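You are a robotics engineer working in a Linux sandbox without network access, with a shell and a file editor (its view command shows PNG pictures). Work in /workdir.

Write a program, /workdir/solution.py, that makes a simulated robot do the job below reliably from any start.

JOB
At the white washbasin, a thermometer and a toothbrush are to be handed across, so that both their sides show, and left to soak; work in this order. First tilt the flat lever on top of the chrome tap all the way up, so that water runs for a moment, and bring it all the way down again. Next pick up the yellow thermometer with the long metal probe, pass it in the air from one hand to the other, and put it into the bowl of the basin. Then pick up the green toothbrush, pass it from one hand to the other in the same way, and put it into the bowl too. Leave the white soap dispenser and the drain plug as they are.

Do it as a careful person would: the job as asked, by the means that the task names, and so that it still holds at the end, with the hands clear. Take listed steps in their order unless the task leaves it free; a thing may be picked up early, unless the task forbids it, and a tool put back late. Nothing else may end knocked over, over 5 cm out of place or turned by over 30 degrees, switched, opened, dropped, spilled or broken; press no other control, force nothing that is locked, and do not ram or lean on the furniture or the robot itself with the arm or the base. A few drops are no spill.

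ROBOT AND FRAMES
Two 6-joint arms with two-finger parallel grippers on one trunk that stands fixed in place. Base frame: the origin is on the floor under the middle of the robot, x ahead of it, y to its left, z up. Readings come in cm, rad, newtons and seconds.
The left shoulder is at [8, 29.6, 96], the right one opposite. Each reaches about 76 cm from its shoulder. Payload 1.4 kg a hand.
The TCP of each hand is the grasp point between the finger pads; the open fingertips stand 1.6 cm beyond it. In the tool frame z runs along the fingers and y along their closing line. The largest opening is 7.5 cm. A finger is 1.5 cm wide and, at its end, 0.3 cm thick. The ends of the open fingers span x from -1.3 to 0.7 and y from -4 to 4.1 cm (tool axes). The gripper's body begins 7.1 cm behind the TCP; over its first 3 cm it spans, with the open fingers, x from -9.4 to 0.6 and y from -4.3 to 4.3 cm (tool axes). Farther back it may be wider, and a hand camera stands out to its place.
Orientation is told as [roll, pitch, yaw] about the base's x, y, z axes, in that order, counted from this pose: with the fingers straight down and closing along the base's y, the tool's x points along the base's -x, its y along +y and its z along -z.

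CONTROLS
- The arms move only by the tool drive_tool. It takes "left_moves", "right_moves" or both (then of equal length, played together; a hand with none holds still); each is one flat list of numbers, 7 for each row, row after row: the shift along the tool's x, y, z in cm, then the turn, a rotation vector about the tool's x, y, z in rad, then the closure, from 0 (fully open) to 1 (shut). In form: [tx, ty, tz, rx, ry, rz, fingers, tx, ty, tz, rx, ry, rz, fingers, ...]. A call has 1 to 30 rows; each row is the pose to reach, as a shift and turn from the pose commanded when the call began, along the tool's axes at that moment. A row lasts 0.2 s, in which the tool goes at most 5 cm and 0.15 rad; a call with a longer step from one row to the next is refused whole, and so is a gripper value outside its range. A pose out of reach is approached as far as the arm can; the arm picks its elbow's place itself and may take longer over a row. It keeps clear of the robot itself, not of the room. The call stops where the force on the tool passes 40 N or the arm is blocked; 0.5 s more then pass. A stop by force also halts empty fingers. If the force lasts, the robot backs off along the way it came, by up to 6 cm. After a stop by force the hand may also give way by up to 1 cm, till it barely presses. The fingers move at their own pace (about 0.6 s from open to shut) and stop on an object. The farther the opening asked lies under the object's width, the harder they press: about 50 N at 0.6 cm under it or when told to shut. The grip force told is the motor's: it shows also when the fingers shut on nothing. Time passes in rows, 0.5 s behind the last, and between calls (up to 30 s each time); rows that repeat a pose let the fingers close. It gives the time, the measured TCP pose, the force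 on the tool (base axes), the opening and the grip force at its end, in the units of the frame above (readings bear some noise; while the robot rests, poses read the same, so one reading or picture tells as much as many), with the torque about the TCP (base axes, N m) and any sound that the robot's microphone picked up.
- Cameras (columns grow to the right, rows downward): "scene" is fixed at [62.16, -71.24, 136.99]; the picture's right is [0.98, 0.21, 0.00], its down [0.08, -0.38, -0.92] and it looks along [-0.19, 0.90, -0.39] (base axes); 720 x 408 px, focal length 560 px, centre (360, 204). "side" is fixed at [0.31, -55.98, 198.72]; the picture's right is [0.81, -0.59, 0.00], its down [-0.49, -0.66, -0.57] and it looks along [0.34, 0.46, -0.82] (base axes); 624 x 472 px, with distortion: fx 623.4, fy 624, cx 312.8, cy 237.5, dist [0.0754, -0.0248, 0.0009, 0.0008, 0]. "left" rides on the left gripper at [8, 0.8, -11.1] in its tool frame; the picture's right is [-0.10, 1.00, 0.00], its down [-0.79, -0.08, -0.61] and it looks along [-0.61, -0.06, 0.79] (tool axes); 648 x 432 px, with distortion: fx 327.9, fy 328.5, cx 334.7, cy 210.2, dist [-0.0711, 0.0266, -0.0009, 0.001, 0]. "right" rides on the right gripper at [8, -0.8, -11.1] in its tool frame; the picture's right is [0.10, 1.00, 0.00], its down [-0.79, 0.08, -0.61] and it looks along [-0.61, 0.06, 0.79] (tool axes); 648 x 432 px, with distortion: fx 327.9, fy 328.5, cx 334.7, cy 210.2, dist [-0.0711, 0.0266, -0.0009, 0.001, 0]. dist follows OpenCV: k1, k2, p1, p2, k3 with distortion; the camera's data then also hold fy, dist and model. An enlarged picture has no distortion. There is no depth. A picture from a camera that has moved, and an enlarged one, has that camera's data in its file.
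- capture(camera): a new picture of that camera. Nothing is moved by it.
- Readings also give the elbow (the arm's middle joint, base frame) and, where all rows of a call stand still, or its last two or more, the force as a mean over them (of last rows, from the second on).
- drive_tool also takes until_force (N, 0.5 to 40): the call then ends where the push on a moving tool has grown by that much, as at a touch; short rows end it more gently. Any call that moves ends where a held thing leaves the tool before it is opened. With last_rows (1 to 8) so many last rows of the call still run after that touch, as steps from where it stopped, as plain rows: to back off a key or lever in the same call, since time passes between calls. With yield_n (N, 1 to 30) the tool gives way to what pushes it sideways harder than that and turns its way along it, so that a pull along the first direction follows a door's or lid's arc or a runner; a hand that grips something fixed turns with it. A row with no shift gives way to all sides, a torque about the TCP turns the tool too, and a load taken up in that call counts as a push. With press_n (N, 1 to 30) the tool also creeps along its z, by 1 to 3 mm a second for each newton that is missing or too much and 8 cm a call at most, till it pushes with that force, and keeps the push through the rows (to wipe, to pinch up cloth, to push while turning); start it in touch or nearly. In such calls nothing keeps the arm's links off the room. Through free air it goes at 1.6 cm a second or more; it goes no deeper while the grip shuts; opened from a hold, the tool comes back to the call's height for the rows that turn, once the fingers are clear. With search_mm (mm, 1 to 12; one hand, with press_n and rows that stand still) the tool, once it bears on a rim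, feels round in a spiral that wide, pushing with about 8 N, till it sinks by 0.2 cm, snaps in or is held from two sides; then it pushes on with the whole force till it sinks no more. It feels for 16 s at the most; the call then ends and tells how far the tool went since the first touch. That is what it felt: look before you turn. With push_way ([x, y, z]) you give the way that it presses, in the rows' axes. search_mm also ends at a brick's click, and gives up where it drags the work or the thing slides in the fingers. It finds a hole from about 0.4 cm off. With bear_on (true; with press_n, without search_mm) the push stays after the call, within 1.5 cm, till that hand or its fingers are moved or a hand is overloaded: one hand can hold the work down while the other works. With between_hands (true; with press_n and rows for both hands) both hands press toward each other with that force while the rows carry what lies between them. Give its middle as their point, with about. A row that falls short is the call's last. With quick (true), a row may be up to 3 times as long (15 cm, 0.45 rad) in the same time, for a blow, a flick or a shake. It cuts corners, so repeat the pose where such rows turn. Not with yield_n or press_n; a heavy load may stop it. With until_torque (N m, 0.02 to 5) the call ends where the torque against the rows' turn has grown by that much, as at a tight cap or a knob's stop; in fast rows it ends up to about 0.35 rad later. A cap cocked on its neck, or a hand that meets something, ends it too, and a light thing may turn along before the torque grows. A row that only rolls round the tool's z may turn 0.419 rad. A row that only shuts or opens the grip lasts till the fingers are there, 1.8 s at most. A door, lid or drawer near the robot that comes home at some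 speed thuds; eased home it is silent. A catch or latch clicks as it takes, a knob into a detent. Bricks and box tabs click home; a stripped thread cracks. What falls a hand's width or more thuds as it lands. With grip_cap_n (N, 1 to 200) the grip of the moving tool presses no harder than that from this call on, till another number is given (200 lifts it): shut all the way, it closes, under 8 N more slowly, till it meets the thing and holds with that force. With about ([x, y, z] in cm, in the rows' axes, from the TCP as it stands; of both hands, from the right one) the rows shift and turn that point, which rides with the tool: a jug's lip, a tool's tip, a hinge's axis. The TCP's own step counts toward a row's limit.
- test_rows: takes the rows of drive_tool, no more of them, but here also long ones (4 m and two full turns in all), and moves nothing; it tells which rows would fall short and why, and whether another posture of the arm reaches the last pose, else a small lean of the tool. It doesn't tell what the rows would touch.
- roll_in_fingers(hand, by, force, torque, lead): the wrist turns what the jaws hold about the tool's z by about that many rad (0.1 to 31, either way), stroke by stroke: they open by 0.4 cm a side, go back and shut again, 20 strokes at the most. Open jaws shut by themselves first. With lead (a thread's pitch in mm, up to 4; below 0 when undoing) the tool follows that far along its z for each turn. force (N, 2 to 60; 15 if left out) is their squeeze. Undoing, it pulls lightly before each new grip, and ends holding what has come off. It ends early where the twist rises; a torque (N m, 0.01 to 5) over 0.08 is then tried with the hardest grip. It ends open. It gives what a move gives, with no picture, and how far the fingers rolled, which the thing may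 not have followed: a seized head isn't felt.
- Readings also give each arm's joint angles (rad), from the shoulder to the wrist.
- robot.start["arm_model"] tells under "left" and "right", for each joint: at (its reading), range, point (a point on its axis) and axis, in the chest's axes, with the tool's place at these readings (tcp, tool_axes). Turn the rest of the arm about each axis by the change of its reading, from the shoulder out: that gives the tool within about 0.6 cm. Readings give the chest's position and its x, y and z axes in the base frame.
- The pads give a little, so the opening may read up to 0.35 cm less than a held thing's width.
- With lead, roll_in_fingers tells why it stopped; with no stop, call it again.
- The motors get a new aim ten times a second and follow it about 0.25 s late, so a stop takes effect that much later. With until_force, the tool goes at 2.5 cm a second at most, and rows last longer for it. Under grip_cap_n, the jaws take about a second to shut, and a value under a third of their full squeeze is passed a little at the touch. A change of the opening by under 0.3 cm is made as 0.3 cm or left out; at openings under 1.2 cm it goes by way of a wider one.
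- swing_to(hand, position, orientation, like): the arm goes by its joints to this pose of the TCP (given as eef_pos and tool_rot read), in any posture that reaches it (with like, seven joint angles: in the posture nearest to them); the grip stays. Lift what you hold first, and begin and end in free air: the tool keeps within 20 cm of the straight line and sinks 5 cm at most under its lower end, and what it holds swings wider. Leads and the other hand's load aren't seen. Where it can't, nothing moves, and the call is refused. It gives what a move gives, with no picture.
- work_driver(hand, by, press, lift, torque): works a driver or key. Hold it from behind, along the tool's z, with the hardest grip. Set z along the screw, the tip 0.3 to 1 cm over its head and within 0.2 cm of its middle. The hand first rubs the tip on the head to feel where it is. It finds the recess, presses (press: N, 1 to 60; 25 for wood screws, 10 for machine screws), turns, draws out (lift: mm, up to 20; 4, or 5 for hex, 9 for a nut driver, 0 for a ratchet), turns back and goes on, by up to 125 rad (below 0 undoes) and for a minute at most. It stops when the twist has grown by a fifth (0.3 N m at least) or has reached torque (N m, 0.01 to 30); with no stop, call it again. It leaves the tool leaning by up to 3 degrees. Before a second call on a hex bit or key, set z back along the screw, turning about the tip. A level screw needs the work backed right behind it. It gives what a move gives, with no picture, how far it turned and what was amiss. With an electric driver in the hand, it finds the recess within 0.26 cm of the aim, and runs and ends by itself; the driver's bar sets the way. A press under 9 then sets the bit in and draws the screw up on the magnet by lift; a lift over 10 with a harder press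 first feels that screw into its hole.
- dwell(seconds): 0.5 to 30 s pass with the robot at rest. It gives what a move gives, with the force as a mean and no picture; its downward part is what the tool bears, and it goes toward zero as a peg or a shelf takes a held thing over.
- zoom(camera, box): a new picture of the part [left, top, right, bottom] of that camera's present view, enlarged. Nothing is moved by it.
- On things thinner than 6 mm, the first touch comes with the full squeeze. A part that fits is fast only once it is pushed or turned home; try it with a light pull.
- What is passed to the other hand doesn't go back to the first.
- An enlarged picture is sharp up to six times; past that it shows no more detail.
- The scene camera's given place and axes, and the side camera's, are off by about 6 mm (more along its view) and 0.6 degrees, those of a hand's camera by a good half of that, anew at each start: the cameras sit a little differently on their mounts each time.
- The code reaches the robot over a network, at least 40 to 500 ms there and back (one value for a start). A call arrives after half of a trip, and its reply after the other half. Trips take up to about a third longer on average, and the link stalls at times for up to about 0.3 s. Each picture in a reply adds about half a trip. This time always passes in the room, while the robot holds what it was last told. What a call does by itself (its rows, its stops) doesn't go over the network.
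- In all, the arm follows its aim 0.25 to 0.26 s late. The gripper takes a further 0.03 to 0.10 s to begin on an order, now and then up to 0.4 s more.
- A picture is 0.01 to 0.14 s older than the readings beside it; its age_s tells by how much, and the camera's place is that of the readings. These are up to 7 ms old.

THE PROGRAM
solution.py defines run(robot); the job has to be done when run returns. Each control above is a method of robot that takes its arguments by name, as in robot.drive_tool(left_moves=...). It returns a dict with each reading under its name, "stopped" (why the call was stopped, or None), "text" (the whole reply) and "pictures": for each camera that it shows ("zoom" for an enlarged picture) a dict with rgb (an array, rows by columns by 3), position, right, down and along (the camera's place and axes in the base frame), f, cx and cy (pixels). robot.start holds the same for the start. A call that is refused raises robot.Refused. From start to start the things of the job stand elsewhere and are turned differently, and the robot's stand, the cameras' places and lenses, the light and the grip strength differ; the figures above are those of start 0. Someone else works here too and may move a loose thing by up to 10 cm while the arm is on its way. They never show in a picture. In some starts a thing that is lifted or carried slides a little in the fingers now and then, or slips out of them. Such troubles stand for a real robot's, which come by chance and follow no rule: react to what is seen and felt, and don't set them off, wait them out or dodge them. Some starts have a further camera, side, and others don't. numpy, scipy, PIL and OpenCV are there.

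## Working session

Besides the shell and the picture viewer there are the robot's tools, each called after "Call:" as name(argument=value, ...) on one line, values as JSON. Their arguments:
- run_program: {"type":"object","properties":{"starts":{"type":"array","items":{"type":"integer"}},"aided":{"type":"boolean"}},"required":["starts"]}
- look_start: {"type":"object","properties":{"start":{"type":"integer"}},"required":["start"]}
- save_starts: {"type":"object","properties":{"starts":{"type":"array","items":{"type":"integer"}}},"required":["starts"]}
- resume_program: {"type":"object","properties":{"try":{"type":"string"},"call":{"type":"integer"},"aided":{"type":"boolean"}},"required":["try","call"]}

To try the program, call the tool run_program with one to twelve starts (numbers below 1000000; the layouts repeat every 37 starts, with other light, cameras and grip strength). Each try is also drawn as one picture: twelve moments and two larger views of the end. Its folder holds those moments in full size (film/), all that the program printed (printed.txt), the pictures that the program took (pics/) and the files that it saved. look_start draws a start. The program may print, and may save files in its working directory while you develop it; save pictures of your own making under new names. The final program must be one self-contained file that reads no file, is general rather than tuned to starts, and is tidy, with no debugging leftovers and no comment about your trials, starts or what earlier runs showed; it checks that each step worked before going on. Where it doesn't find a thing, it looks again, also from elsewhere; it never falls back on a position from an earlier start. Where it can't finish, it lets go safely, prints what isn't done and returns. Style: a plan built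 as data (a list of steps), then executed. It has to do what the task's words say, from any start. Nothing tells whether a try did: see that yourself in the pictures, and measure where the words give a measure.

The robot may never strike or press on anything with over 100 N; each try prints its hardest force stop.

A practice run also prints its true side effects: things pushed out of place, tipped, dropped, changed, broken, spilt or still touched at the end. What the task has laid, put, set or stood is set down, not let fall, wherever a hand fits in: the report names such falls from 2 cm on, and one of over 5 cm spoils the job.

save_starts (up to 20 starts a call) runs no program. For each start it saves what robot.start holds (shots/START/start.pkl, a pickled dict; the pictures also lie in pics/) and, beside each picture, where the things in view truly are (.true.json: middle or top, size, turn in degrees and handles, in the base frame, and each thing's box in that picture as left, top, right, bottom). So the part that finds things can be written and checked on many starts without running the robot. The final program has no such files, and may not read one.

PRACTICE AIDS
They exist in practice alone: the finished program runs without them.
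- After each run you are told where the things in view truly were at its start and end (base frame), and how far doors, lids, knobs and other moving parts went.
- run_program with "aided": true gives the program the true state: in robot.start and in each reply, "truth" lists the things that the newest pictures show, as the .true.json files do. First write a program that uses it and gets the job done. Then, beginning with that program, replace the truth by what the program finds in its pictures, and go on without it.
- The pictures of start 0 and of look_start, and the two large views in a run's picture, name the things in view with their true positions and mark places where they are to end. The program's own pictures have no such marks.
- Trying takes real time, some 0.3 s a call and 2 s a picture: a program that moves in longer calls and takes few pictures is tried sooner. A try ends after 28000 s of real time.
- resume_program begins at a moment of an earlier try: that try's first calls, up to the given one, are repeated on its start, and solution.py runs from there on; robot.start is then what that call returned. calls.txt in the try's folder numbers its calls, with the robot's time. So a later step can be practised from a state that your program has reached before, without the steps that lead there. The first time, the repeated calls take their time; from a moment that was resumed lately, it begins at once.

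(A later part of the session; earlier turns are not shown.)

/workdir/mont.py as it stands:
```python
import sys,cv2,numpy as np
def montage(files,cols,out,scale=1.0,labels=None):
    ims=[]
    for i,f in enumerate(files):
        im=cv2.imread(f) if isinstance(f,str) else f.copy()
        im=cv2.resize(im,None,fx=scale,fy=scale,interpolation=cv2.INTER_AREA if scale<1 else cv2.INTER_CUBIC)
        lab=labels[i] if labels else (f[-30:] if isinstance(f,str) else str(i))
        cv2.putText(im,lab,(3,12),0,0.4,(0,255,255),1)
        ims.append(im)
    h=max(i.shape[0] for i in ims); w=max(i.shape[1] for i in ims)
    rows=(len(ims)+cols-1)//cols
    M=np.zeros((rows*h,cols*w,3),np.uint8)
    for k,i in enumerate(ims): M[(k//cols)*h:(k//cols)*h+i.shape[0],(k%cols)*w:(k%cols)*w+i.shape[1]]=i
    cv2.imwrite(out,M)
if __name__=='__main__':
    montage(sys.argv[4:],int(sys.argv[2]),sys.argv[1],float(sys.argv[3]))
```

Call:
run_program(starts=[324,325,326,327,328,329,330,331,332,333,334,335])

```text
start 324: the program ran to its end; ended at 260 s after 91 calls; force stops 0; side effects: none; picture: runs/037_start324/film.png
truly, at the start (base frame, cm): basin tap lever middle [65.4, 1.8, 100.6], turned to -0.0 degrees (shut 0.0, open 28.0); bath thermometer middle [52.3, 16.9, 86.4], turned 138.0 degrees; washbasin middle [55.2, -8.9, 79.8], turned 45.0 degrees; toothbrush middle [47.9, 15.0, 86.6], turned 135.0 degrees; toilet roll middle [38.9, 28.3, 67.7], turned 45.0 degrees; bath thermometer button middle [58.2, 11.6, 87.3], slid to -0.0 (shut 0.0, open 0.3); washstand upper drawer middle [46.8, -17.2, 67.9], slid to 0.0 (shut 0.0, open 26.0); pop-up plug middle [55.5, -11.0, 77.7], slid to 0.0 (shut 0.0, open 1.4); flush plate small button middle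 [31.8, 43.7, 103.8], slid to -0.0 (shut 0.0, open 0.3); flush plate large button middle [24.9, 50.5, 103.8], slid to -0.0 (shut 0.0, open 0.3); basin tap collar middle [66.6, 3.0, 98.9], turned to -0.0 degrees (shut -45.0, open 45.0)
truly, at the end (base frame, cm): basin tap lever middle [65.4, 1.8, 100.6], turned to 0.0 degrees (shut 0.0, open 28.0); bath thermometer middle [48.5, -14.5, 76.8], turned 136.0 degrees; washbasin middle [55.2, -8.9, 79.8], turned 45.0 degrees; toothbrush middle [46.0, -4.0, 77.3], turned -166.0 degrees; flush plate small button middle [31.8, 43.7, 103.8], slid to -0.0 (shut 0.0, open 0.3); toilet roll middle [38.9, 28.3, 67.7], turned 45.0 degrees; bath thermometer button middle [54.2, -20.2, 76.2], slid to -0.0 (shut 0.0, open 0.3); flush plate large button middle [24.9, 50.5, 103.8], slid to -0.0 (shut 0.0, open 0.3); pop-up plug middle [55.5, -11.0, 77.6], slid to 0.01 (shut 0.0, open 1.4); basin tap collar middle [66.6, 3.0, 98.9], turned to 0.1 degrees (shut -45.0, open 45.0); washstand upper drawer middle [46.8, -17.2, 67.9], slid to 0.0 (shut 0.0, open 26.0); white hand soap dispenser pump middle [81.0, -8.2, 102.7], slid to -0.0 (shut 0.0, open 1.4); hand soap dispenser middle [80.2, -7.8, 92.9], turned 45.0 degrees
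truly, parts that move: basin tap lever turns from 0 (shut) to 28 (open) degrees: -0 at the start, -0 to 28 on the way, 0 at the end; bath thermometer button slides from 0 (shut) to 3 (open) mm: -0 at the start, -0 to -0 on the way, -0 at the end; washstand upper drawer slides from 0 (shut) to 260 (open) mm: 0 at the start, 0 to 0 on the way, 0 at the end; pop-up plug slides from 0 (shut) to 14 (open) mm: 0 at the start, 0 to 0.1 on the way, 0.1 at the end; flush plate small button slides from 0 (shut) to 3 (open) mm: -0 at the start, -0 to -0 on the way, -0 at the end; flush plate large button slides from 0 (shut) to 3 (open) mm: -0 at the start, -0 to -0 on the way, -0 at the end; basin tap collar turns from -45 (shut) to 45 (open) degrees: -0 at the start, -0 to 0.1 on the way, 0.1 at the end; white hand soap dispenser pump slides from 0 (shut) to 14 (open) mm: -0 at the start, -0 to -0 on the way, -0 at the end

start 325: the program ran to its end; ended at 237 s after 96 calls; force stops 0; side effects: none; picture: runs/037_start325/film.png
truly, at the start (base frame, cm): basin tap lever middle [65.4, 1.8, 100.6], turned to -0.0 degrees (shut 0.0, open 28.0); bath thermometer middle [55.2, 15.5, 86.3], turned 135.0 degrees; washbasin middle [55.2, -8.9, 79.8], turned 45.0 degrees; toothbrush middle [51.8, 11.1, 86.6], turned 135.0 degrees; toilet roll middle [38.9, 28.3, 67.7], turned 45.0 degrees; washstand upper drawer middle [46.8, -17.2, 67.9], slid to 0.0 (shut 0.0, open 26.0); bath thermometer button middle [60.9, 9.8, 87.3], slid to -0.0 (shut 0.0, open 0.3); pop-up plug middle [55.5, -11.0, 77.7], slid to 0.0 (shut 0.0, open 1.4); flush plate small button middle [31.8, 43.7, 103.8], slid to -0.0 (shut 0.0, open 0.3); flush plate large button middle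 [24.9, 50.5, 103.8], slid to -0.0 (shut 0.0, open 0.3); basin tap collar middle [66.6, 3.0, 98.9], turned to -0.0 degrees (shut -45.0, open 45.0)
truly, at the end (base frame, cm): basin tap lever middle [65.4, 1.8, 100.6], turned to 0.0 degrees (shut 0.0, open 28.0); bath thermometer middle [48.9, -14.6, 76.8], turned 135.0 degrees; washbasin middle [55.2, -8.9, 79.8], turned 45.0 degrees; toothbrush middle [46.1, -3.6, 77.5], turned -150.0 degrees; flush plate small button middle [31.8, 43.7, 103.8], slid to -0.0 (shut 0.0, open 0.3); toilet roll middle [38.9, 28.3, 67.7], turned 45.0 degrees; bath thermometer button middle [54.5, -20.4, 76.2], slid to -0.0 (shut 0.0, open 0.3); flush plate large button middle [24.9, 50.5, 103.8], slid to -0.0 (shut 0.0, open 0.3); pop-up plug middle [55.5, -11.0, 77.6], slid to 0.01 (shut 0.0, open 1.4); basin tap collar middle [66.6, 3.0, 98.9], turned to 0.0 degrees (shut -45.0, open 45.0); washstand upper drawer middle [46.8, -17.2, 67.9], slid to 0.0 (shut 0.0, open 26.0); white hand soap dispenser pump middle [84.9, -12.1, 102.7], slid to -0.0 (shut 0.0, open 1.4); hand soap dispenser middle [84.1, -11.7, 92.9], turned 45.0 degrees
truly, parts that move: basin tap lever turns from 0 (shut) to 28 (open) degrees: -0 at the start, -0 to 28 on the way, 0 at the end; washstand upper drawer slides from 0 (shut) to 260 (open) mm: 0 at the start, 0 to 0 on the way, 0 at the end; bath thermometer button slides from 0 (shut) to 3 (open) mm: -0 at the start, -0 to -0 on the way, -0 at the end; pop-up plug slides from 0 (shut) to 14 (open) mm: 0 at the start, 0 to 0.1 on the way, 0.1 at the end; flush plate small button slides from 0 (shut) to 3 (open) mm: -0 at the start, -0 to -0 on the way, -0 at the end; flush plate large button slides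 from 0 (shut) to 3 (open) mm: -0 at the start, -0 to -0 on the way, -0 at the end; basin tap collar turns from -45 (shut) to 45 (open) degrees: -0 at the start, -0 to -0 on the way, 0 at the end; white hand soap dispenser pump slides from 0 (shut) to 14 (open) mm: -0 at the start, -0 to -0 on the way, -0 at the end

start 326: the program ran to its end; ended at 317 s after 117 calls; force stops 0; side effects: none; picture: runs/037_start326/film.png
truly, at the start (base frame, cm): basin tap lever middle [65.4, 1.8, 100.6], turned to -0.0 degrees (shut 0.0, open 28.0); bath thermometer middle [56.0, 18.1, 86.3], turned 126.0 degrees; washbasin middle [55.2, -8.9, 79.8], turned 45.0 degrees; toothbrush middle [49.3, 15.0, 86.6], turned -53.0 degrees; toilet roll middle [38.9, 28.3, 67.7], turned 45.0 degrees; bath thermometer button middle [60.8, 11.7, 87.3], slid to -0.0 (shut 0.0, open 0.3); washstand upper drawer middle [46.8, -17.2, 67.9], slid to 0.0 (shut 0.0, open 26.0); flush plate small button middle [31.8, 43.7, 103.8], slid to -0.0 (shut 0.0, open 0.3); pop-up plug middle [55.5, -11.0, 77.7], slid to 0.0 (shut 0.0, open 1.4); flush plate large button middle [24.9, 50.5, 103.8], slid to -0.0 (shut 0.0, open 0.3); basin tap collar middle [66.6, 3.0, 98.9], turned to -0.0 degrees (shut -45.0, open 45.0)
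truly, at the end (base frame, cm): basin tap lever middle [65.4, 1.8, 100.6], turned to 0.0 degrees (shut 0.0, open 28.0); bath thermometer middle [49.5, -14.9, 76.8], turned -59.0 degrees; washbasin middle [55.2, -8.9, 79.8], turned 45.0 degrees; toothbrush middle [59.2, -18.5, 77.3], turned 62.0 degrees; flush plate small button middle [31.8, 43.7, 103.8], slid to -0.0 (shut 0.0, open 0.3); toilet roll middle [38.9, 28.3, 67.7], turned 45.0 degrees; flush plate large button middle [24.9, 50.5, 103.8], slid to -0.0 (shut 0.0, open 0.3); pop-up plug middle [55.5, -11.0, 77.6], slid to 0.0 (shut 0.0, open 1.4); bath thermometer button middle [45.3, -8.0, 76.1], slid to -0.0 (shut 0.0, open 0.3); basin tap collar middle [66.6, 3.0, 98.9], turned to 0.2 degrees (shut -45.0, open 45.0); washstand upper drawer middle [46.8, -17.2, 67.9], slid to 0.0 (shut 0.0, open 26.0); white hand soap dispenser pump middle [85.7, -13.0, 102.7], slid to -0.0 (shut 0.0, open 1.4); hand soap dispenser middle [84.8, -12.5, 92.9], turned 45.0 degrees
truly, parts that move: basin tap lever turns from 0 (shut) to 28 (open) degrees: -0 at the start, -0 to 28 on the way, 0 at the end; bath thermometer button slides from 0 (shut) to 3 (open) mm: -0 at the start, -0 to -0 on the way, -0 at the end; washstand upper drawer slides from 0 (shut) to 260 (open) mm: 0 at the start, 0 to 0 on the way, 0 at the end; flush plate small button slides from 0 (shut) to 3 (open) mm: -0 at the start, -0 to -0 on the way, -0 at the end; pop-up plug slides from 0 (shut) to 14 (open) mm: 0 at the start, 0 to 0 on the way, 0 at the end; flush plate large button slides from 0 (shut) to 3 (open) mm: -0 at the start, -0 to -0 on the way, -0 at the end; basin tap collar turns from -45 (shut) to 45 (open) degrees: -0 at the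 start, -0 to 0.2 on the way, 0.2 at the end; white hand soap dispenser pump slides from 0 (shut) to 14 (open) mm: -0 at the start, -0 to -0 on the way, -0 at the end

start 327: the program ran to its end; ended at 258 s after 91 calls; force stops 0; side effects: none; picture: runs/037_start327/film.png
truly, at the start (base frame, cm): basin tap lever middle [65.4, 1.8, 100.6], turned to -0.0 degrees (shut 0.0, open 28.0); bath thermometer middle [53.2, 16.5, 86.4], turned 141.0 degrees; washbasin middle [55.2, -8.9, 79.8], turned 45.0 degrees; toothbrush middle [52.1, 10.8, 86.6], turned 135.0 degrees; toilet roll middle [38.9, 28.3, 67.7], turned 45.0 degrees; bath thermometer button middle [59.5, 11.5, 87.3], slid to -0.0 (shut 0.0, open 0.3); washstand upper drawer middle [46.8, -17.2, 67.9], slid to 0.0 (shut 0.0, open 26.0); flush plate small button middle [31.8, 43.7, 103.8], slid to -0.0 (shut 0.0, open 0.3); pop-up plug middle [55.5, -11.0, 77.7], slid to 0.0 (shut 0.0, open 1.4); flush plate large button middle [24.9, 50.5, 103.8], slid to -0.0 (shut 0.0, open 0.3); basin tap collar middle [66.6, 3.0, 98.9], turned to -0.0 degrees (shut -45.0, open 45.0)
truly, at the end (base frame, cm): basin tap lever middle [65.4, 1.8, 100.6], turned to -0.0 degrees (shut 0.0, open 28.0); bath thermometer middle [48.8, -14.3, 76.8], turned 135.0 degrees; washbasin middle [55.2, -8.9, 79.8], turned 45.0 degrees; toothbrush middle [46.2, -14.6, 76.8], turned 130.0 degrees; flush plate small button middle [31.8, 43.7, 103.8], slid to -0.0 (shut 0.0, open 0.3); toilet roll middle [38.9, 28.3, 67.7], turned 45.0 degrees; flush plate large button middle [24.9, 50.5, 103.8], slid to -0.0 (shut 0.0, open 0.3); bath thermometer button middle [54.4, -20.1, 76.2], slid to -0.0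 (shut 0.0, open 0.3); pop-up plug middle [55.5, -11.0, 77.6], slid to 0.01 (shut 0.0, open 1.4); basin tap collar middle [66.6, 3.0, 98.9], turned to 0.0 degrees (shut -45.0, open 45.0); washstand upper drawer middle [46.8, -17.2, 67.9], slid to 0.0 (shut 0.0, open 26.0); white hand soap dispenser pump middle [85.2, -12.5, 102.7], slid to -0.0 (shut 0.0, open 1.4); hand soap dispenser middle [84.4, -12.0, 92.9], turned 45.0 degrees
truly, parts that move: basin tap lever turns from 0 (shut) to 28 (open) degrees: -0 at the start, -0 to 28 on the way, -0 at the end; bath thermometer button slides from 0 (shut) to 3 (open) mm: -0 at the start, -0 to -0 on the way, -0 at the end; washstand upper drawer slides from 0 (shut) to 260 (open) mm: 0 at the start, 0 to 0 on the way, 0 at the end; flush plate small button slides from 0 (shut) to 3 (open) mm: -0 at the start, -0 to -0 on the way, -0 at the end; pop-up plug slides from 0 (shut) to 14 (open) mm: 0 at the start, 0 to 0.1 on the way, 0.1 at the end; flush plate large button slides from 0 (shut) to 3 (open) mm: -0 at the start, -0 to -0 on the way, -0 at the end; basin tap collar turns from -45 (shut) to 45 (open) degrees: -0 at the start, -0 to 0.1 on the way, 0 at the end; white hand soap dispenser pump slides from 0 (shut) to 14 (open) mm: -0 at the start, -0 to -0 on the way, -0 at the end

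start 328: the program ran to its end; ended at 237 s after 94 calls; force stops 0; side effects: none; picture: runs/037_start328/film.png
truly, at the start (base frame, cm): basin tap lever middle [65.4, 1.8, 100.6], turned to -0.0 degrees (shut 0.0, open 28.0); bath thermometer middle [53.5, 19.9, 86.3], turned 125.0 degrees; washbasin middle [55.2, -8.9, 79.8], turned 45.0 degrees; toothbrush middle [53.8, 9.2, 86.6], turned 135.0 degrees; bath thermometer button middle [58.1, 13.3, 87.3], slid to -0.0 (shut 0.0, open 0.3); toilet roll middle [38.9, 28.3, 67.7], turned 45.0 degrees; washstand upper drawer middle [46.8, -17.2, 67.9], slid to 0.0 (shut 0.0, open 26.0); pop-up plug middle [55.5, -11.0, 77.7], slid to 0.0 (shut 0.0, open 1.4); flush plate small button middle [31.8, 43.7, 103.8], slid to -0.0 (shut 0.0, open 0.3); flush plate large button middle [24.9, 50.5, 103.8], slid to -0.0 (shut 0.0, open 0.3); basin tap collar middle [66.6, 3.0, 98.9], turned to -0.0 degrees (shut -45.0, open 45.0)
truly, at the end (base frame, cm): basin tap lever middle [65.4, 1.7, 100.6], turned to 0.0 degrees (shut 0.0, open 28.0); bath thermometer middle [48.5, -14.0, 76.8], turned 136.0 degrees; washbasin middle [55.2, -8.9, 79.8], turned 45.0 degrees; toothbrush middle [48.6, -4.9, 76.8], turned -179.0 degrees; flush plate small button middle [31.8, 43.7, 103.8], slid to -0.0 (shut 0.0, open 0.3); toilet roll middle [38.9, 28.3, 67.7], turned 45.0 degrees; bath thermometer button middle [54.2, -19.6, 76.2], slid to -0.0 (shut 0.0, open 0.3); flush plate large button middle [24.9, 50.5, 103.8], slid to -0.0 (shut 0.0, open 0.3); pop-up plug middle [55.5, -11.0, 77.6], slid to 0.0 (shut 0.0, open 1.4); basin tap collar middle [66.6, 3.0, 98.9], turned to 0.3 degrees (shut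 -45.0, open 45.0); washstand upper drawer middle [46.8, -17.2, 67.9], slid to 0.0 (shut 0.0, open 26.0); white hand soap dispenser pump middle [86.9, -14.3, 102.7], slid to -0.0 (shut 0.0, open 1.4)
truly, parts that move: basin tap lever turns from 0 (shut) to 28 (open) degrees: -0 at the start, -0 to 28 on the way, 0 at the end; bath thermometer button slides from 0 (shut) to 3 (open) mm: -0 at the start, -0 to -0 on the way, -0 at the end; washstand upper drawer slides from 0 (shut) to 260 (open) mm: 0 at the start, 0 to 0 on the way, 0 at the end; pop-up plug slides from 0 (shut) to 14 (open) mm: 0 at the start, 0 to 0 on the way, 0 at the end; flush plate small button slides from 0 (shut) to 3 (open) mm: -0 at the start, -0 to -0 on the way, -0 at the end; flush plate large button slides from 0 (shut) to 3 (open) mm: -0 at the start, -0 to -0 on the way, -0 at the end; basin tap collar turns from -45 (shut) to 45 (open) degrees: -0 at the start, -0 to 0.3 on the way, 0.3 at the end; white hand soap dispenser pump slides from 0 (shut) to 14 (open) mm: -0 at the start, -0 to -0 on the way, -0 at the end

start 329: the program ran to its end; ended at 238 s after 90 calls; force stops 0; side effects: none; picture: runs/037_start329/film.png
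truly, at the start (base frame, cm): basin tap lever middle [65.4, 1.8, 100.6], turned to -0.0 degrees (shut 0.0, open 28.0); bath thermometer middle [59.0, 13.1, 86.3], turned -54.0 degrees; washbasin middle [55.2, -8.9, 79.8], turned 45.0 degrees; toothbrush middle [52.2, 11.3, 86.6], turned -44.0 degrees; bath thermometer button middle [54.3, 19.7, 87.2], slid to -0.0 (shut 0.0, open 0.3); toilet roll middle [38.9, 28.3, 67.7], turned 45.0 degrees; washstand upper drawer middle [46.8, -17.2, 67.9], slid to 0.0 (shut 0.0, open 26.0); pop-up plug middle [55.5, -11.0, 77.7], slid to 0.0 (shut 0.0, open 1.4); flush plate small button middle [31.8, 43.7, 103.8], slid to -0.0 (shut 0.0, open 0.3); flush plate large button middle [24.9, 50.5, 103.8], slid to -0.0 (shut 0.0, open 0.3); basin tap collar middle [66.6, 3.0, 98.9], turned to -0.0 degrees (shut -45.0, open 45.0)
truly, at the end (base frame, cm): basin tap lever middle [65.4, 1.8, 100.6], turned to -0.0 degrees (shut 0.0, open 28.0); bath thermometer middle [50.4, -15.9, 76.8], turned -45.0 degrees; washbasin middle [55.2, -8.9, 79.8], turned 45.0 degrees; toothbrush middle [49.7, -5.7, 76.8], turned -4.0 degrees; flush plate small button middle [31.8, 43.7, 103.8], slid to -0.0 (shut 0.0, open 0.3); toilet roll middle [38.9, 28.3, 67.7], turned 45.0 degrees; bath thermometer button middle [44.7, -10.2, 76.2], slid to -0.0 (shut 0.0, open 0.3); flush plate large button middle [24.9, 50.5, 103.8], slid to -0.0 (shut 0.0, open 0.3); pop-up plug middle [55.5, -11.0, 77.6], slid to 0.01 (shut 0.0, open 1.4); basin tap collar middle [66.6, 3.0, 98.9], turned to 0.1 degrees (shut -45.0, open 45.0); washstand upper drawer middle [46.8, -17.2, 67.9], slid to 0.0 (shut 0.0, open 26.0)
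truly, parts that move: basin tap lever turns from 0 (shut) to 28 (open) degrees: -0 at the start, -0 to 28 on the way, -0 at the end; bath thermometer button slides from 0 (shut) to 3 (open) mm: -0 at the start, -0 to -0 on the way, -0 at the end; washstand upper drawer slides from 0 (shut) to 260 (open) mm: 0 at the start, 0 to 0 on the way, 0 at the end; pop-up plug slides from 0 (shut) to 14 (open) mm: 0 at the start, 0 to 0.1 on the way, 0.1 at the end; flush plate small button slides from 0 (shut) to 3 (open) mm: -0 at the start, -0 to -0 on the way, -0 at the end; flush plate large button slides from 0 (shut) to 3 (open) mm: -0 at the start, -0 to -0 on the way, -0 at the end; basin tap collar turns from -45 (shut) to 45 (open) degrees: -0 at the start, -0 to 0.1 on the way, 0.1 at the end; white hand soap dispenser pump slides from 0 (shut) to 14 (open) mm: -0 at the start, -0 to -0 on the way, -0 at the end

start 330: the program ran to its end; ended at 251 s after 97 calls; force stops 0; side effects: none; picture: runs/037_start330/film.png
truly, at the start (base frame, cm): basin tap lever middle [65.4, 1.8, 100.6], turned to -0.0 degrees (shut 0.0, open 28.0); bath thermometer middle [54.6, 14.8, 86.4], turned -49.0 degrees; washbasin middle [55.2, -8.9, 79.8], turned 45.0 degrees; toothbrush middle [50.9, 12.5, 86.6], turned -44.0 degrees; bath thermometer button middle [49.3, 20.9, 87.3], slid to -0.0 (shut 0.0, open 0.3); toilet roll middle [38.9, 28.3, 67.7], turned 45.0 degrees; washstand upper drawer middle [46.8, -17.2, 67.9], slid to 0.0 (shut 0.0, open 26.0); flush plate small button middle [31.8, 43.7, 103.8], slid to -0.0 (shut 0.0, open 0.3); pop-up plug middle [55.5, -11.0, 77.7], slid to 0.0 (shut 0.0, open 1.4); flush plate large button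 middle [24.9, 50.5, 103.8], slid to -0.0 (shut 0.0, open 0.3); basin tap collar middle [66.6, 3.0, 98.9], turned to -0.0 degrees (shut -45.0, open 45.0)
truly, at the end (base frame, cm): basin tap lever middle [65.4, 1.7, 100.6], turned to 0.0 degrees (shut 0.0, open 28.0); bath thermometer middle [48.7, -11.7, 76.7], turned 121.0 degrees; washbasin middle [55.2, -8.9, 79.8], turned 45.0 degrees; toothbrush middle [46.2, -11.9, 76.7], turned 119.0 degrees; flush plate small button middle [31.8, 43.7, 103.8], slid to -0.0 (shut 0.0, open 0.3); toilet roll middle [38.9, 28.3, 67.7], turned 45.0 degrees; bath thermometer button middle [52.7, -18.6, 76.2], slid to -0.0 (shut 0.0, open 0.3); flush plate large button middle [24.9, 50.5, 103.8], slid to -0.0 (shut 0.0, open 0.3); pop-up plug middle [55.5, -11.0, 77.6], slid to 0.01 (shut 0.0, open 1.4); basin tap collar middle [66.6, 3.0, 98.9], turned to 0.3 degrees (shut -45.0, open 45.0); washstand upper drawer middle [46.8, -17.2, 67.9], slid to 0.0 (shut 0.0, open 26.0); white hand soap dispenser pump middle [87.3, -15.0, 102.7], slid to -0.0 (shut 0.0, open 1.4)
truly, parts that move: basin tap lever turns from 0 (shut) to 28 (open) degrees: -0 at the start, -0 to 28 on the way, 0 at the end; bath thermometer button slides from 0 (shut) to 3 (open) mm: -0 at the start, -0 to -0 on the way, -0 at the end; washstand upper drawer slides from 0 (shut) to 260 (open) mm: 0 at the start, 0 to 0 on the way, 0 at the end; flush plate small button slides from 0 (shut) to 3 (open) mm: -0 at the start, -0 to -0 on the way, -0 at the end; pop-up plug slides from 0 (shut) to 14 (open) mm: 0 at the start, 0 to 0.1 on the way, 0.1 at the end; flush plate large button slides from 0 (shut) to 3 (open) mm: -0 at the start, -0 to -0 on the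 way, -0 at the end; basin tap collar turns from -45 (shut) to 45 (open) degrees: -0 at the start, -0 to 0.3 on the way, 0.3 at the end; white hand soap dispenser pump slides from 0 (shut) to 14 (open) mm: -0 at the start, -0 to -0 on the way, -0 at the end

start 331: the program ran to its end; ended at 258 s after 95 calls; force stops 0; side effects: none; picture: runs/037_start331/film.png
truly, at the start (base frame, cm): basin tap lever middle [68.9, -1.8, 100.6], turned to -0.0 degrees (shut 0.0, open 28.0); bath thermometer middle [61.6, 12.1, 86.3], turned 119.0 degrees; washbasin middle [58.8, -12.4, 79.8], turned 45.0 degrees; toothbrush middle [54.4, 10.5, 86.6], turned 135.0 degrees; toilet roll middle [42.4, 24.7, 67.7], turned 45.0 degrees; flush plate small button middle [35.3, 40.1, 103.8], slid to -0.0 (shut 0.0, open 0.3); washstand upper drawer middle [50.3, -20.8, 67.9], slid to 0.0 (shut 0.0, open 26.0); pop-up plug middle [59.0, -14.5, 77.7], slid to 0.0 (shut 0.0, open 1.4); flush plate large button middle [28.5, 47.0, 103.8], slid to -0.0 (shut 0.0, open 0.3); bath thermometer button middle [65.6, 5.1, 87.3], slid to -0.0 (shut 0.0, open 0.3); basin tap collar middle [70.1, -0.6, 98.9], turned to -0.0 degrees (shut -45.0, open 45.0)
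truly, at the end (base frame, cm): basin tap lever middle [68.9, -1.8, 100.6], turned to -0.0 degrees (shut 0.0, open 28.0); bath thermometer middle [53.2, -19.2, 76.8], turned 147.0 degrees; washbasin middle [58.8, -12.4, 79.8], turned 45.0 degrees; toothbrush middle [49.4, -7.4, 77.4], turned -153.0 degrees; flush plate small button middle [35.3, 40.1, 103.8], slid to -0.0 (shut 0.0, open 0.3); toilet roll middle [42.4, 24.7, 67.7], turned 45.0 degrees; flush plate large button middle [28.5, 47.0, 103.8], slid to -0.0 (shut 0.0, open 0.3); pop-up plug middle [59.0, -14.5, 77.6], slid to 0.01 (shut 0.0, open 1.4); bath thermometer button middle [60.0, -23.6, 76.2], slid to -0.0 (shut 0.0, open 0.3); basin tap collar middle [70.1, -0.6, 98.9], turned to 0.3 degrees (shut -45.0, open 45.0); washstand upper drawer middle [50.3, -20.8, 67.9], slid to 0.0 (shut 0.0, open 26.0); white hand soap dispenser pump middle [87.3, -13.0, 102.7], slid to -0.0 (shut 0.0, open 1.4); hand soap dispenser middle [86.6, -12.4, 92.9], turned 45.0 degrees
truly, parts that move: basin tap lever turns from 0 (shut) to 28 (open) degrees: -0 at the start, -0 to 28 on the way, -0 at the end; flush plate small button slides from 0 (shut) to 3 (open) mm: -0 at the start, -0 to -0 on the way, -0 at the end; washstand upper drawer slides from 0 (shut) to 260 (open) mm: 0 at the start, 0 to 0 on the way, 0 at the end; pop-up plug slides from 0 (shut) to 14 (open) mm: 0 at the start, 0 to 0.1 on the way, 0.1 at the end; flush plate large button slides from 0 (shut) to 3 (open) mm: -0 at the start, -0 to -0 on the way, -0 at the end; bath thermometer button slides from 0 (shut) to 3 (open) mm: -0 at the start, -0 to -0 on the way, -0 at the end; basin tap collar turns from -45 (shut) to 45 (open) degrees: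 -0 at the start, -0 to 0.3 on the way, 0.3 at the end; white hand soap dispenser pump slides from 0 (shut) to 14 (open) mm: -0 at the start, -0 to -0 on the way, -0 at the end

start 332: the program ran to its end; ended at 341 s after 146 calls; force stops 0; side effects: none; picture: runs/037_start332/film.png
truly, at the start (base frame, cm): basin tap lever middle [65.4, 1.8, 100.6], turned to -0.0 degrees (shut 0.0, open 28.0); bath thermometer middle [56.9, 13.8, 86.3], turned 135.0 degrees; washbasin middle [55.2, -8.9, 79.8], turned 45.0 degrees; toothbrush middle [56.2, 8.6, 86.6], turned 136.0 degrees; toilet roll middle [38.9, 28.3, 67.7], turned 45.0 degrees; washstand upper drawer middle [46.8, -17.2, 67.9], slid to 0.0 (shut 0.0, open 26.0); flush plate small button middle [31.8, 43.7, 103.8], slid to -0.0 (shut 0.0, open 0.3); pop-up plug middle [55.5, -11.0, 77.7], slid to 0.0 (shut 0.0, open 1.4); bath thermometer button middle [62.6, 8.2, 87.3], slid to -0.0 (shut 0.0, open 0.3); flush plate large button middle [24.9, 50.5, 103.8], slid to -0.0 (shut 0.0, open 0.3); basin tap collar middle [66.6, 3.0, 98.9], turned to -0.0 degrees (shut -45.0, open 45.0)
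truly, at the end (base frame, cm): basin tap lever middle [65.4, 1.8, 100.6], turned to 0.0 degrees (shut 0.0, open 28.0); bath thermometer middle [51.2, -16.7, 76.6], turned 150.0 degrees; washbasin middle [55.2, -8.9, 79.8], turned 45.0 degrees; toothbrush middle [46.1, -3.6, 77.6], turned -150.0 degrees; flush plate small button middle [31.8, 43.7, 103.8], slid to -0.0 (shut 0.0, open 0.3); toilet roll middle [38.9, 28.3, 67.7], turned 45.0 degrees; bath thermometer button middle [58.2, -20.7, 77.7], slid to -0.0 (shut 0.0, open 0.3); flush plate large button middle [24.9, 50.5, 103.8], slid to -0.0 (shut 0.0, open 0.3); pop-up plug middle [55.5, -11.0, 77.6], slid to 0.0 (shut 0.0, open 1.4); basin tap collar middle [66.6, 3.0, 98.9], turned to 0.2 degrees (shut -45.0, open 45.0); washstand upper drawer middle [46.8, -17.2, 67.9], slid to 0.0 (shut 0.0, open 26.0); white hand soap dispenser pump middle [86.6, -14.0, 102.7], slid to -0.0 (shut 0.0, open 1.4)
truly, parts that move: basin tap lever turns from 0 (shut) to 28 (open) degrees: -0 at the start, -0 to 28 on the way, 0 at the end; washstand upper drawer slides from 0 (shut) to 260 (open) mm: 0 at the start, 0 to 0 on the way, 0 at the end; flush plate small button slides from 0 (shut) to 3 (open) mm: -0 at the start, -0 to -0 on the way, -0 at the end; pop-up plug slides from 0 (shut) to 14 (open) mm: 0 at the start, 0 to 0 on the way, 0 at the end; bath thermometer button slides from 0 (shut) to 3 (open) mm: -0 at the start, -0 to 0.7 on the way, -0 at the end; flush plate large button slides from 0 (shut) to 3 (open) mm: -0 at the start, -0 to -0 on the way, -0 at the end; basin tap collar turns from -45 (shut) to 45 (open) degrees: -0 at the start, -0 to 0.2 on the way, 0.2 at the end; white hand soap dispenser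 pump slides from 0 (shut) to 14 (open) mm: -0 at the start, -0 to -0 on the way, -0 at the end

start 333: the program ran to its end; ended at 241 s after 95 calls; force stops 0; side effects: none; picture: runs/037_start333/film.png
truly, at the start (base frame, cm): basin tap lever middle [68.9, -1.8, 100.6], turned to -0.0 degrees (shut 0.0, open 28.0); bath thermometer middle [59.5, 14.1, 86.3], turned 120.0 degrees; washbasin middle [58.8, -12.4, 79.8], turned 45.0 degrees; toothbrush middle [43.9, 8.5, 86.6], turned -138.0 degrees; toilet roll middle [42.4, 24.7, 67.7], turned 45.0 degrees; flush plate small button middle [35.3, 40.1, 103.8], slid to -0.0 (shut 0.0, open 0.3); washstand upper drawer middle [50.3, -20.8, 67.9], slid to 0.0 (shut 0.0, open 26.0); pop-up plug middle [59.0, -14.5, 77.7], slid to 0.0 (shut 0.0, open 1.4); bath thermometer button middle [63.4, 7.1, 87.3], slid to -0.0 (shut 0.0, open 0.3); flush plate large button middle [28.5, 47.0, 103.8], slid to -0.0 (shut 0.0, open 0.3); basin tap collar middle [70.1, -0.6, 98.9], turned to -0.0 degrees (shut -45.0, open 45.0)
truly, at the end (base frame, cm): basin tap lever middle [68.9, -1.8, 100.6], turned to -0.0 degrees (shut 0.0, open 28.0); bath thermometer middle [54.0, -19.8, 76.8], turned 149.0 degrees; washbasin middle [58.8, -12.4, 79.8], turned 45.0 degrees; toothbrush middle [54.8, -23.3, 77.2], turned 137.0 degrees; flush plate small button middle [35.3, 40.1, 103.8], slid to -0.0 (shut 0.0, open 0.3); toilet roll middle [42.4, 24.7, 67.7], turned 45.0 degrees; flush plate large button middle [28.5, 47.0, 103.8], slid to -0.0 (shut 0.0, open 0.3); pop-up plug middle [59.0, -14.5, 77.6], slid to 0.0 (shut 0.0, open 1.4); bath thermometer button middle [60.9, -24.0, 76.2], slid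 to -0.0 (shut 0.0, open 0.3); basin tap collar middle [70.1, -0.6, 98.9], turned to 0.2 degrees (shut -45.0, open 45.0); washstand upper drawer middle [50.3, -20.8, 67.9], slid to 0.0 (shut 0.0, open 26.0); white hand soap dispenser pump middle [85.3, -12.5, 102.7], slid to -0.0 (shut 0.0, open 1.4); hand soap dispenser middle [84.5, -12.1, 92.9], turned 45.0 degrees
truly, parts that move: basin tap lever turns from 0 (shut) to 28 (open) degrees: -0 at the start, -0 to 28 on the way, -0 at the end; flush plate small button slides from 0 (shut) to 3 (open) mm: -0 at the start, -0 to -0 on the way, -0 at the end; washstand upper drawer slides from 0 (shut) to 260 (open) mm: 0 at the start, 0 to 0 on the way, 0 at the end; pop-up plug slides from 0 (shut) to 14 (open) mm: 0 at the start, 0 to 0 on the way, 0 at the end; bath thermometer button slides from 0 (shut) to 3 (open) mm: -0 at the start, -0 to -0 on the way, -0 at the end; flush plate large button slides from 0 (shut) to 3 (open) mm: -0 at the start, -0 to -0 on the way, -0 at the end; basin tap collar turns from -45 (shut) to 45 (open) degrees: -0 at the start, -0 to 0.3 on the way, 0.2 at the end; white hand soap dispenser pump slides from 0 (shut) to 14 (open) mm: -0 at the start, -0 to -0 on the way, -0 at the end

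start 334: the program ran to its end; ended at 246 s after 97 calls; force stops 0; side effects: none; picture: runs/037_start334/film.png
truly, at the start (base frame, cm): basin tap lever middle [65.4, 1.8, 100.6], turned to -0.0 degrees (shut 0.0, open 28.0); bath thermometer middle [58.4, 13.8, 86.3], turned 129.0 degrees; washbasin middle [55.2, -8.9, 79.8], turned 45.0 degrees; toothbrush middle [53.2, 9.7, 86.6], turned 135.0 degrees; toilet roll middle [38.9, 28.3, 67.7], turned 45.0 degrees; washstand upper drawer middle [46.8, -17.2, 67.9], slid to 0.0 (shut 0.0, open 26.0); pop-up plug middle [55.5, -11.0, 77.7], slid to 0.0 (shut 0.0, open 1.4); bath thermometer button middle [63.5, 7.6, 87.3], slid to -0.0 (shut 0.0, open 0.3); flush plate large button middle [24.9, 50.5, 103.8], slid to -0.0 (shut 0.0, open 0.3); basin tap collar middle [66.6, 3.0, 98.9], turned to -0.0 degrees (shut -45.0, open 45.0)
truly, at the end (base frame, cm): basin tap lever middle [65.4, 1.8, 100.6], turned to 0.0 degrees (shut 0.0, open 28.0); bath thermometer middle [49.0, -14.3, 76.8], turned -60.0 degrees; washbasin middle [55.2, -8.9, 79.8], turned 45.0 degrees; toothbrush middle [45.3, -13.3, 76.9], turned -49.0 degrees; flush plate small button middle [31.8, 43.7, 103.8], slid to -0.0 (shut 0.0, open 0.3); toilet roll middle [38.9, 28.3, 67.7], turned 45.0 degrees; flush plate large button middle [24.9, 50.5, 103.8], slid to -0.0 (shut 0.0, open 0.3); pop-up plug middle [55.5, -11.0, 77.6], slid to 0.0 (shut 0.0, open 1.4); bath thermometer button middle [44.9, -7.3, 76.1], slid to -0.0 (shut 0.0, open 0.3); basin tap collar middle [66.6, 3.0, 98.9], turned to 0.2 degrees (shut -45.0, open 45.0); washstand upper drawer middle [46.8, -17.2, 67.9], slid to 0.0 (shut 0.0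, open 26.0); white hand soap dispenser pump middle [86.3, -13.7, 102.7], slid to -0.0 (shut 0.0, open 1.4); hand soap dispenser middle [85.5, -13.2, 92.9], turned 45.0 degrees
truly, parts that move: basin tap lever turns from 0 (shut) to 28 (open) degrees: -0 at the start, -0 to 28 on the way, 0 at the end; washstand upper drawer slides from 0 (shut) to 260 (open) mm: 0 at the start, 0 to 0 on the way, 0 at the end; pop-up plug slides from 0 (shut) to 14 (open) mm: 0 at the start, 0 to 0 on the way, 0 at the end; bath thermometer button slides from 0 (shut) to 3 (open) mm: -0 at the start, -0 to 0.3 on the way, -0 at the end; flush plate large button slides from 0 (shut) to 3 (open) mm: -0 at the start, -0 to -0 on the way, -0 at the end; basin tap collar turns from -45 (shut) to 45 (open) degrees: -0 at the start, -0 to 0.2 on the way, 0.2 at the end; white hand soap dispenser pump slides from 0 (shut) to 14 (open) mm: -0 at the start, -0 to -0 on the way, -0 at the end; flush plate small button slides from 0 (shut) to 3 (open) mm: -0 at the start, -0 to -0 on the way, -0 at the end

start 335: the program ran to its end; ended at 238 s after 93 calls; force stops 0; side effects: none; picture: runs/037_start335/film.png
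truly, at the start (base frame, cm): basin tap lever middle [65.4, 1.8, 100.6], turned to -0.0 degrees (shut 0.0, open 28.0); bath thermometer middle [58.0, 13.4, 86.3], turned 143.0 degrees; washbasin middle [55.2, -8.9, 79.8], turned 45.0 degrees; toothbrush middle [47.7, 15.2, 86.6], turned 135.0 degrees; toilet roll middle [38.9, 28.3, 67.7], turned 45.0 degrees; washstand upper drawer middle [46.8, -17.2, 67.9], slid to 0.0 (shut 0.0, open 26.0); pop-up plug middle [55.5, -11.0, 77.7], slid to 0.0 (shut 0.0, open 1.4); flush plate small button middle [31.8, 43.7, 103.8], slid to -0.0 (shut 0.0, open 0.3); bath thermometer button middle [64.5, 8.5, 87.2], slid to -0.0 (shut 0.0, open 0.3); flush plate large button middle [24.9, 50.5, 103.8], slid to -0.0 (shut 0.0, open 0.3); basin tap collar middle [66.6, 3.0, 98.9], turned to -0.0 degrees (shut -45.0, open 45.0)
truly, at the end (base frame, cm): basin tap lever middle [65.4, 1.8, 100.6], turned to -0.0 degrees (shut 0.0, open 28.0); bath thermometer middle [49.0, -14.7, 76.8], turned 135.0 degrees; washbasin middle [55.2, -8.9, 79.8], turned 45.0 degrees; toothbrush middle [46.4, -3.4, 77.5], turned -150.0 degrees; flush plate small button middle [31.8, 43.7, 103.8], slid to -0.0 (shut 0.0, open 0.3); toilet roll middle [38.9, 28.3, 67.7], turned 45.0 degrees; flush plate large button middle [24.9, 50.5, 103.8], slid to -0.0 (shut 0.0, open 0.3); bath thermometer button middle [54.6, -20.4, 76.2], slid to -0.0 (shut 0.0, open 0.3); pop-up plug middle [55.5, -11.0, 77.6], slid to 0.01 (shut 0.0, open 1.4); basin tap collar middle [66.6, 3.0, 98.9], turned to 0.2 degrees (shut -45.0, open 45.0); washstand upper drawer middle [46.8, -17.2, 67.9], slid to 0.0 (shut 0.0, open 26.0); white hand soap dispenser pump middle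 [80.8, -8.0, 102.7], slid to -0.0 (shut 0.0, open 1.4); hand soap dispenser middle [80.0, -7.6, 92.9], turned 45.0 degrees
truly, parts that move: basin tap lever turns from 0 (shut) to 28 (open) degrees: -0 at the start, -0 to 28 on the way, -0 at the end; washstand upper drawer slides from 0 (shut) to 260 (open) mm: 0 at the start, 0 to 0 on the way, 0 at the end; pop-up plug slides from 0 (shut) to 14 (open) mm: 0 at the start, 0 to 0.1 on the way, 0.1 at the end; flush plate small button slides from 0 (shut) to 3 (open) mm: -0 at the start, -0 to -0 on the way, -0 at the end; bath thermometer button slides from 0 (shut) to 3 (open) mm: -0 at the start, -0 to -0 on the way, -0 at the end; flush plate large button slides from 0 (shut) to 3 (open) mm: -0 at the start, -0 to -0 on the way, -0 at the end; basin tap collar turns from -45 (shut) to 45 (open) degrees: -0 at the start, -0 to 0.2 on the way, 0.2 at the end; white hand soap dispenser pump slides from 0 (shut) to 14 (open) mm: -0 at the start, -0 to -0 on the way, -0 at the end
```

```bash
cd /workdir; md5sum solution.py final_v2.py runs/037_start324/solution.py; wc -c runs/037_*/printed.txt | tail -1; for s in 326 332; do ls runs/037_start$s/pics/*.png | xargs -n1 basename | grep -v ^000 | sed 's/.png//' | tr '\n' ' '; echo; done; python3 mont.py v/a.png 8 0.31 $(ls runs/037_start332/pics/*.png | grep -v /000_ | tail -n +7); python3 mont.py v/b.png 8 0.31 $(ls runs/037_start326/pics/*.png | grep -v /000_ | tail -n +7)
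```

```text
6b71103be94d0f37559b1458e7f00f9e  solution.py
6b71103be94d0f37559b1458e7f00f9e  final_v2.py
6b71103be94d0f37559b1458e7f00f9e  runs/037_start324/solution.py
0 total
004_right 007_right 023_right 026_left 028_left 031_left 034_left 038_left 044_left 045_left 047_left 049_left 051_left 053_left 056_left 062_left 067_left 069_left 075_left 079_left 082_right 084_right 086_right 094_right 098_right 103_right 108_left 110_left 116_left 120_left 122_right 124_right 127_right 135_right 138_right 144_right 
004_right 007_right 026_right 029_left 031_left 034_left 036_left 043_left 049_right 052_left 054_left 060_left 067_right 070_left 074_left 082_left 086_left 095_left 099_left 105_left 109_left 111_right 114_right 116_right 124_right 127_right 134_right 139_left 142_left 149_left 152_left 154_right 156_right 158_right 166_right 170_right 176_right 
```

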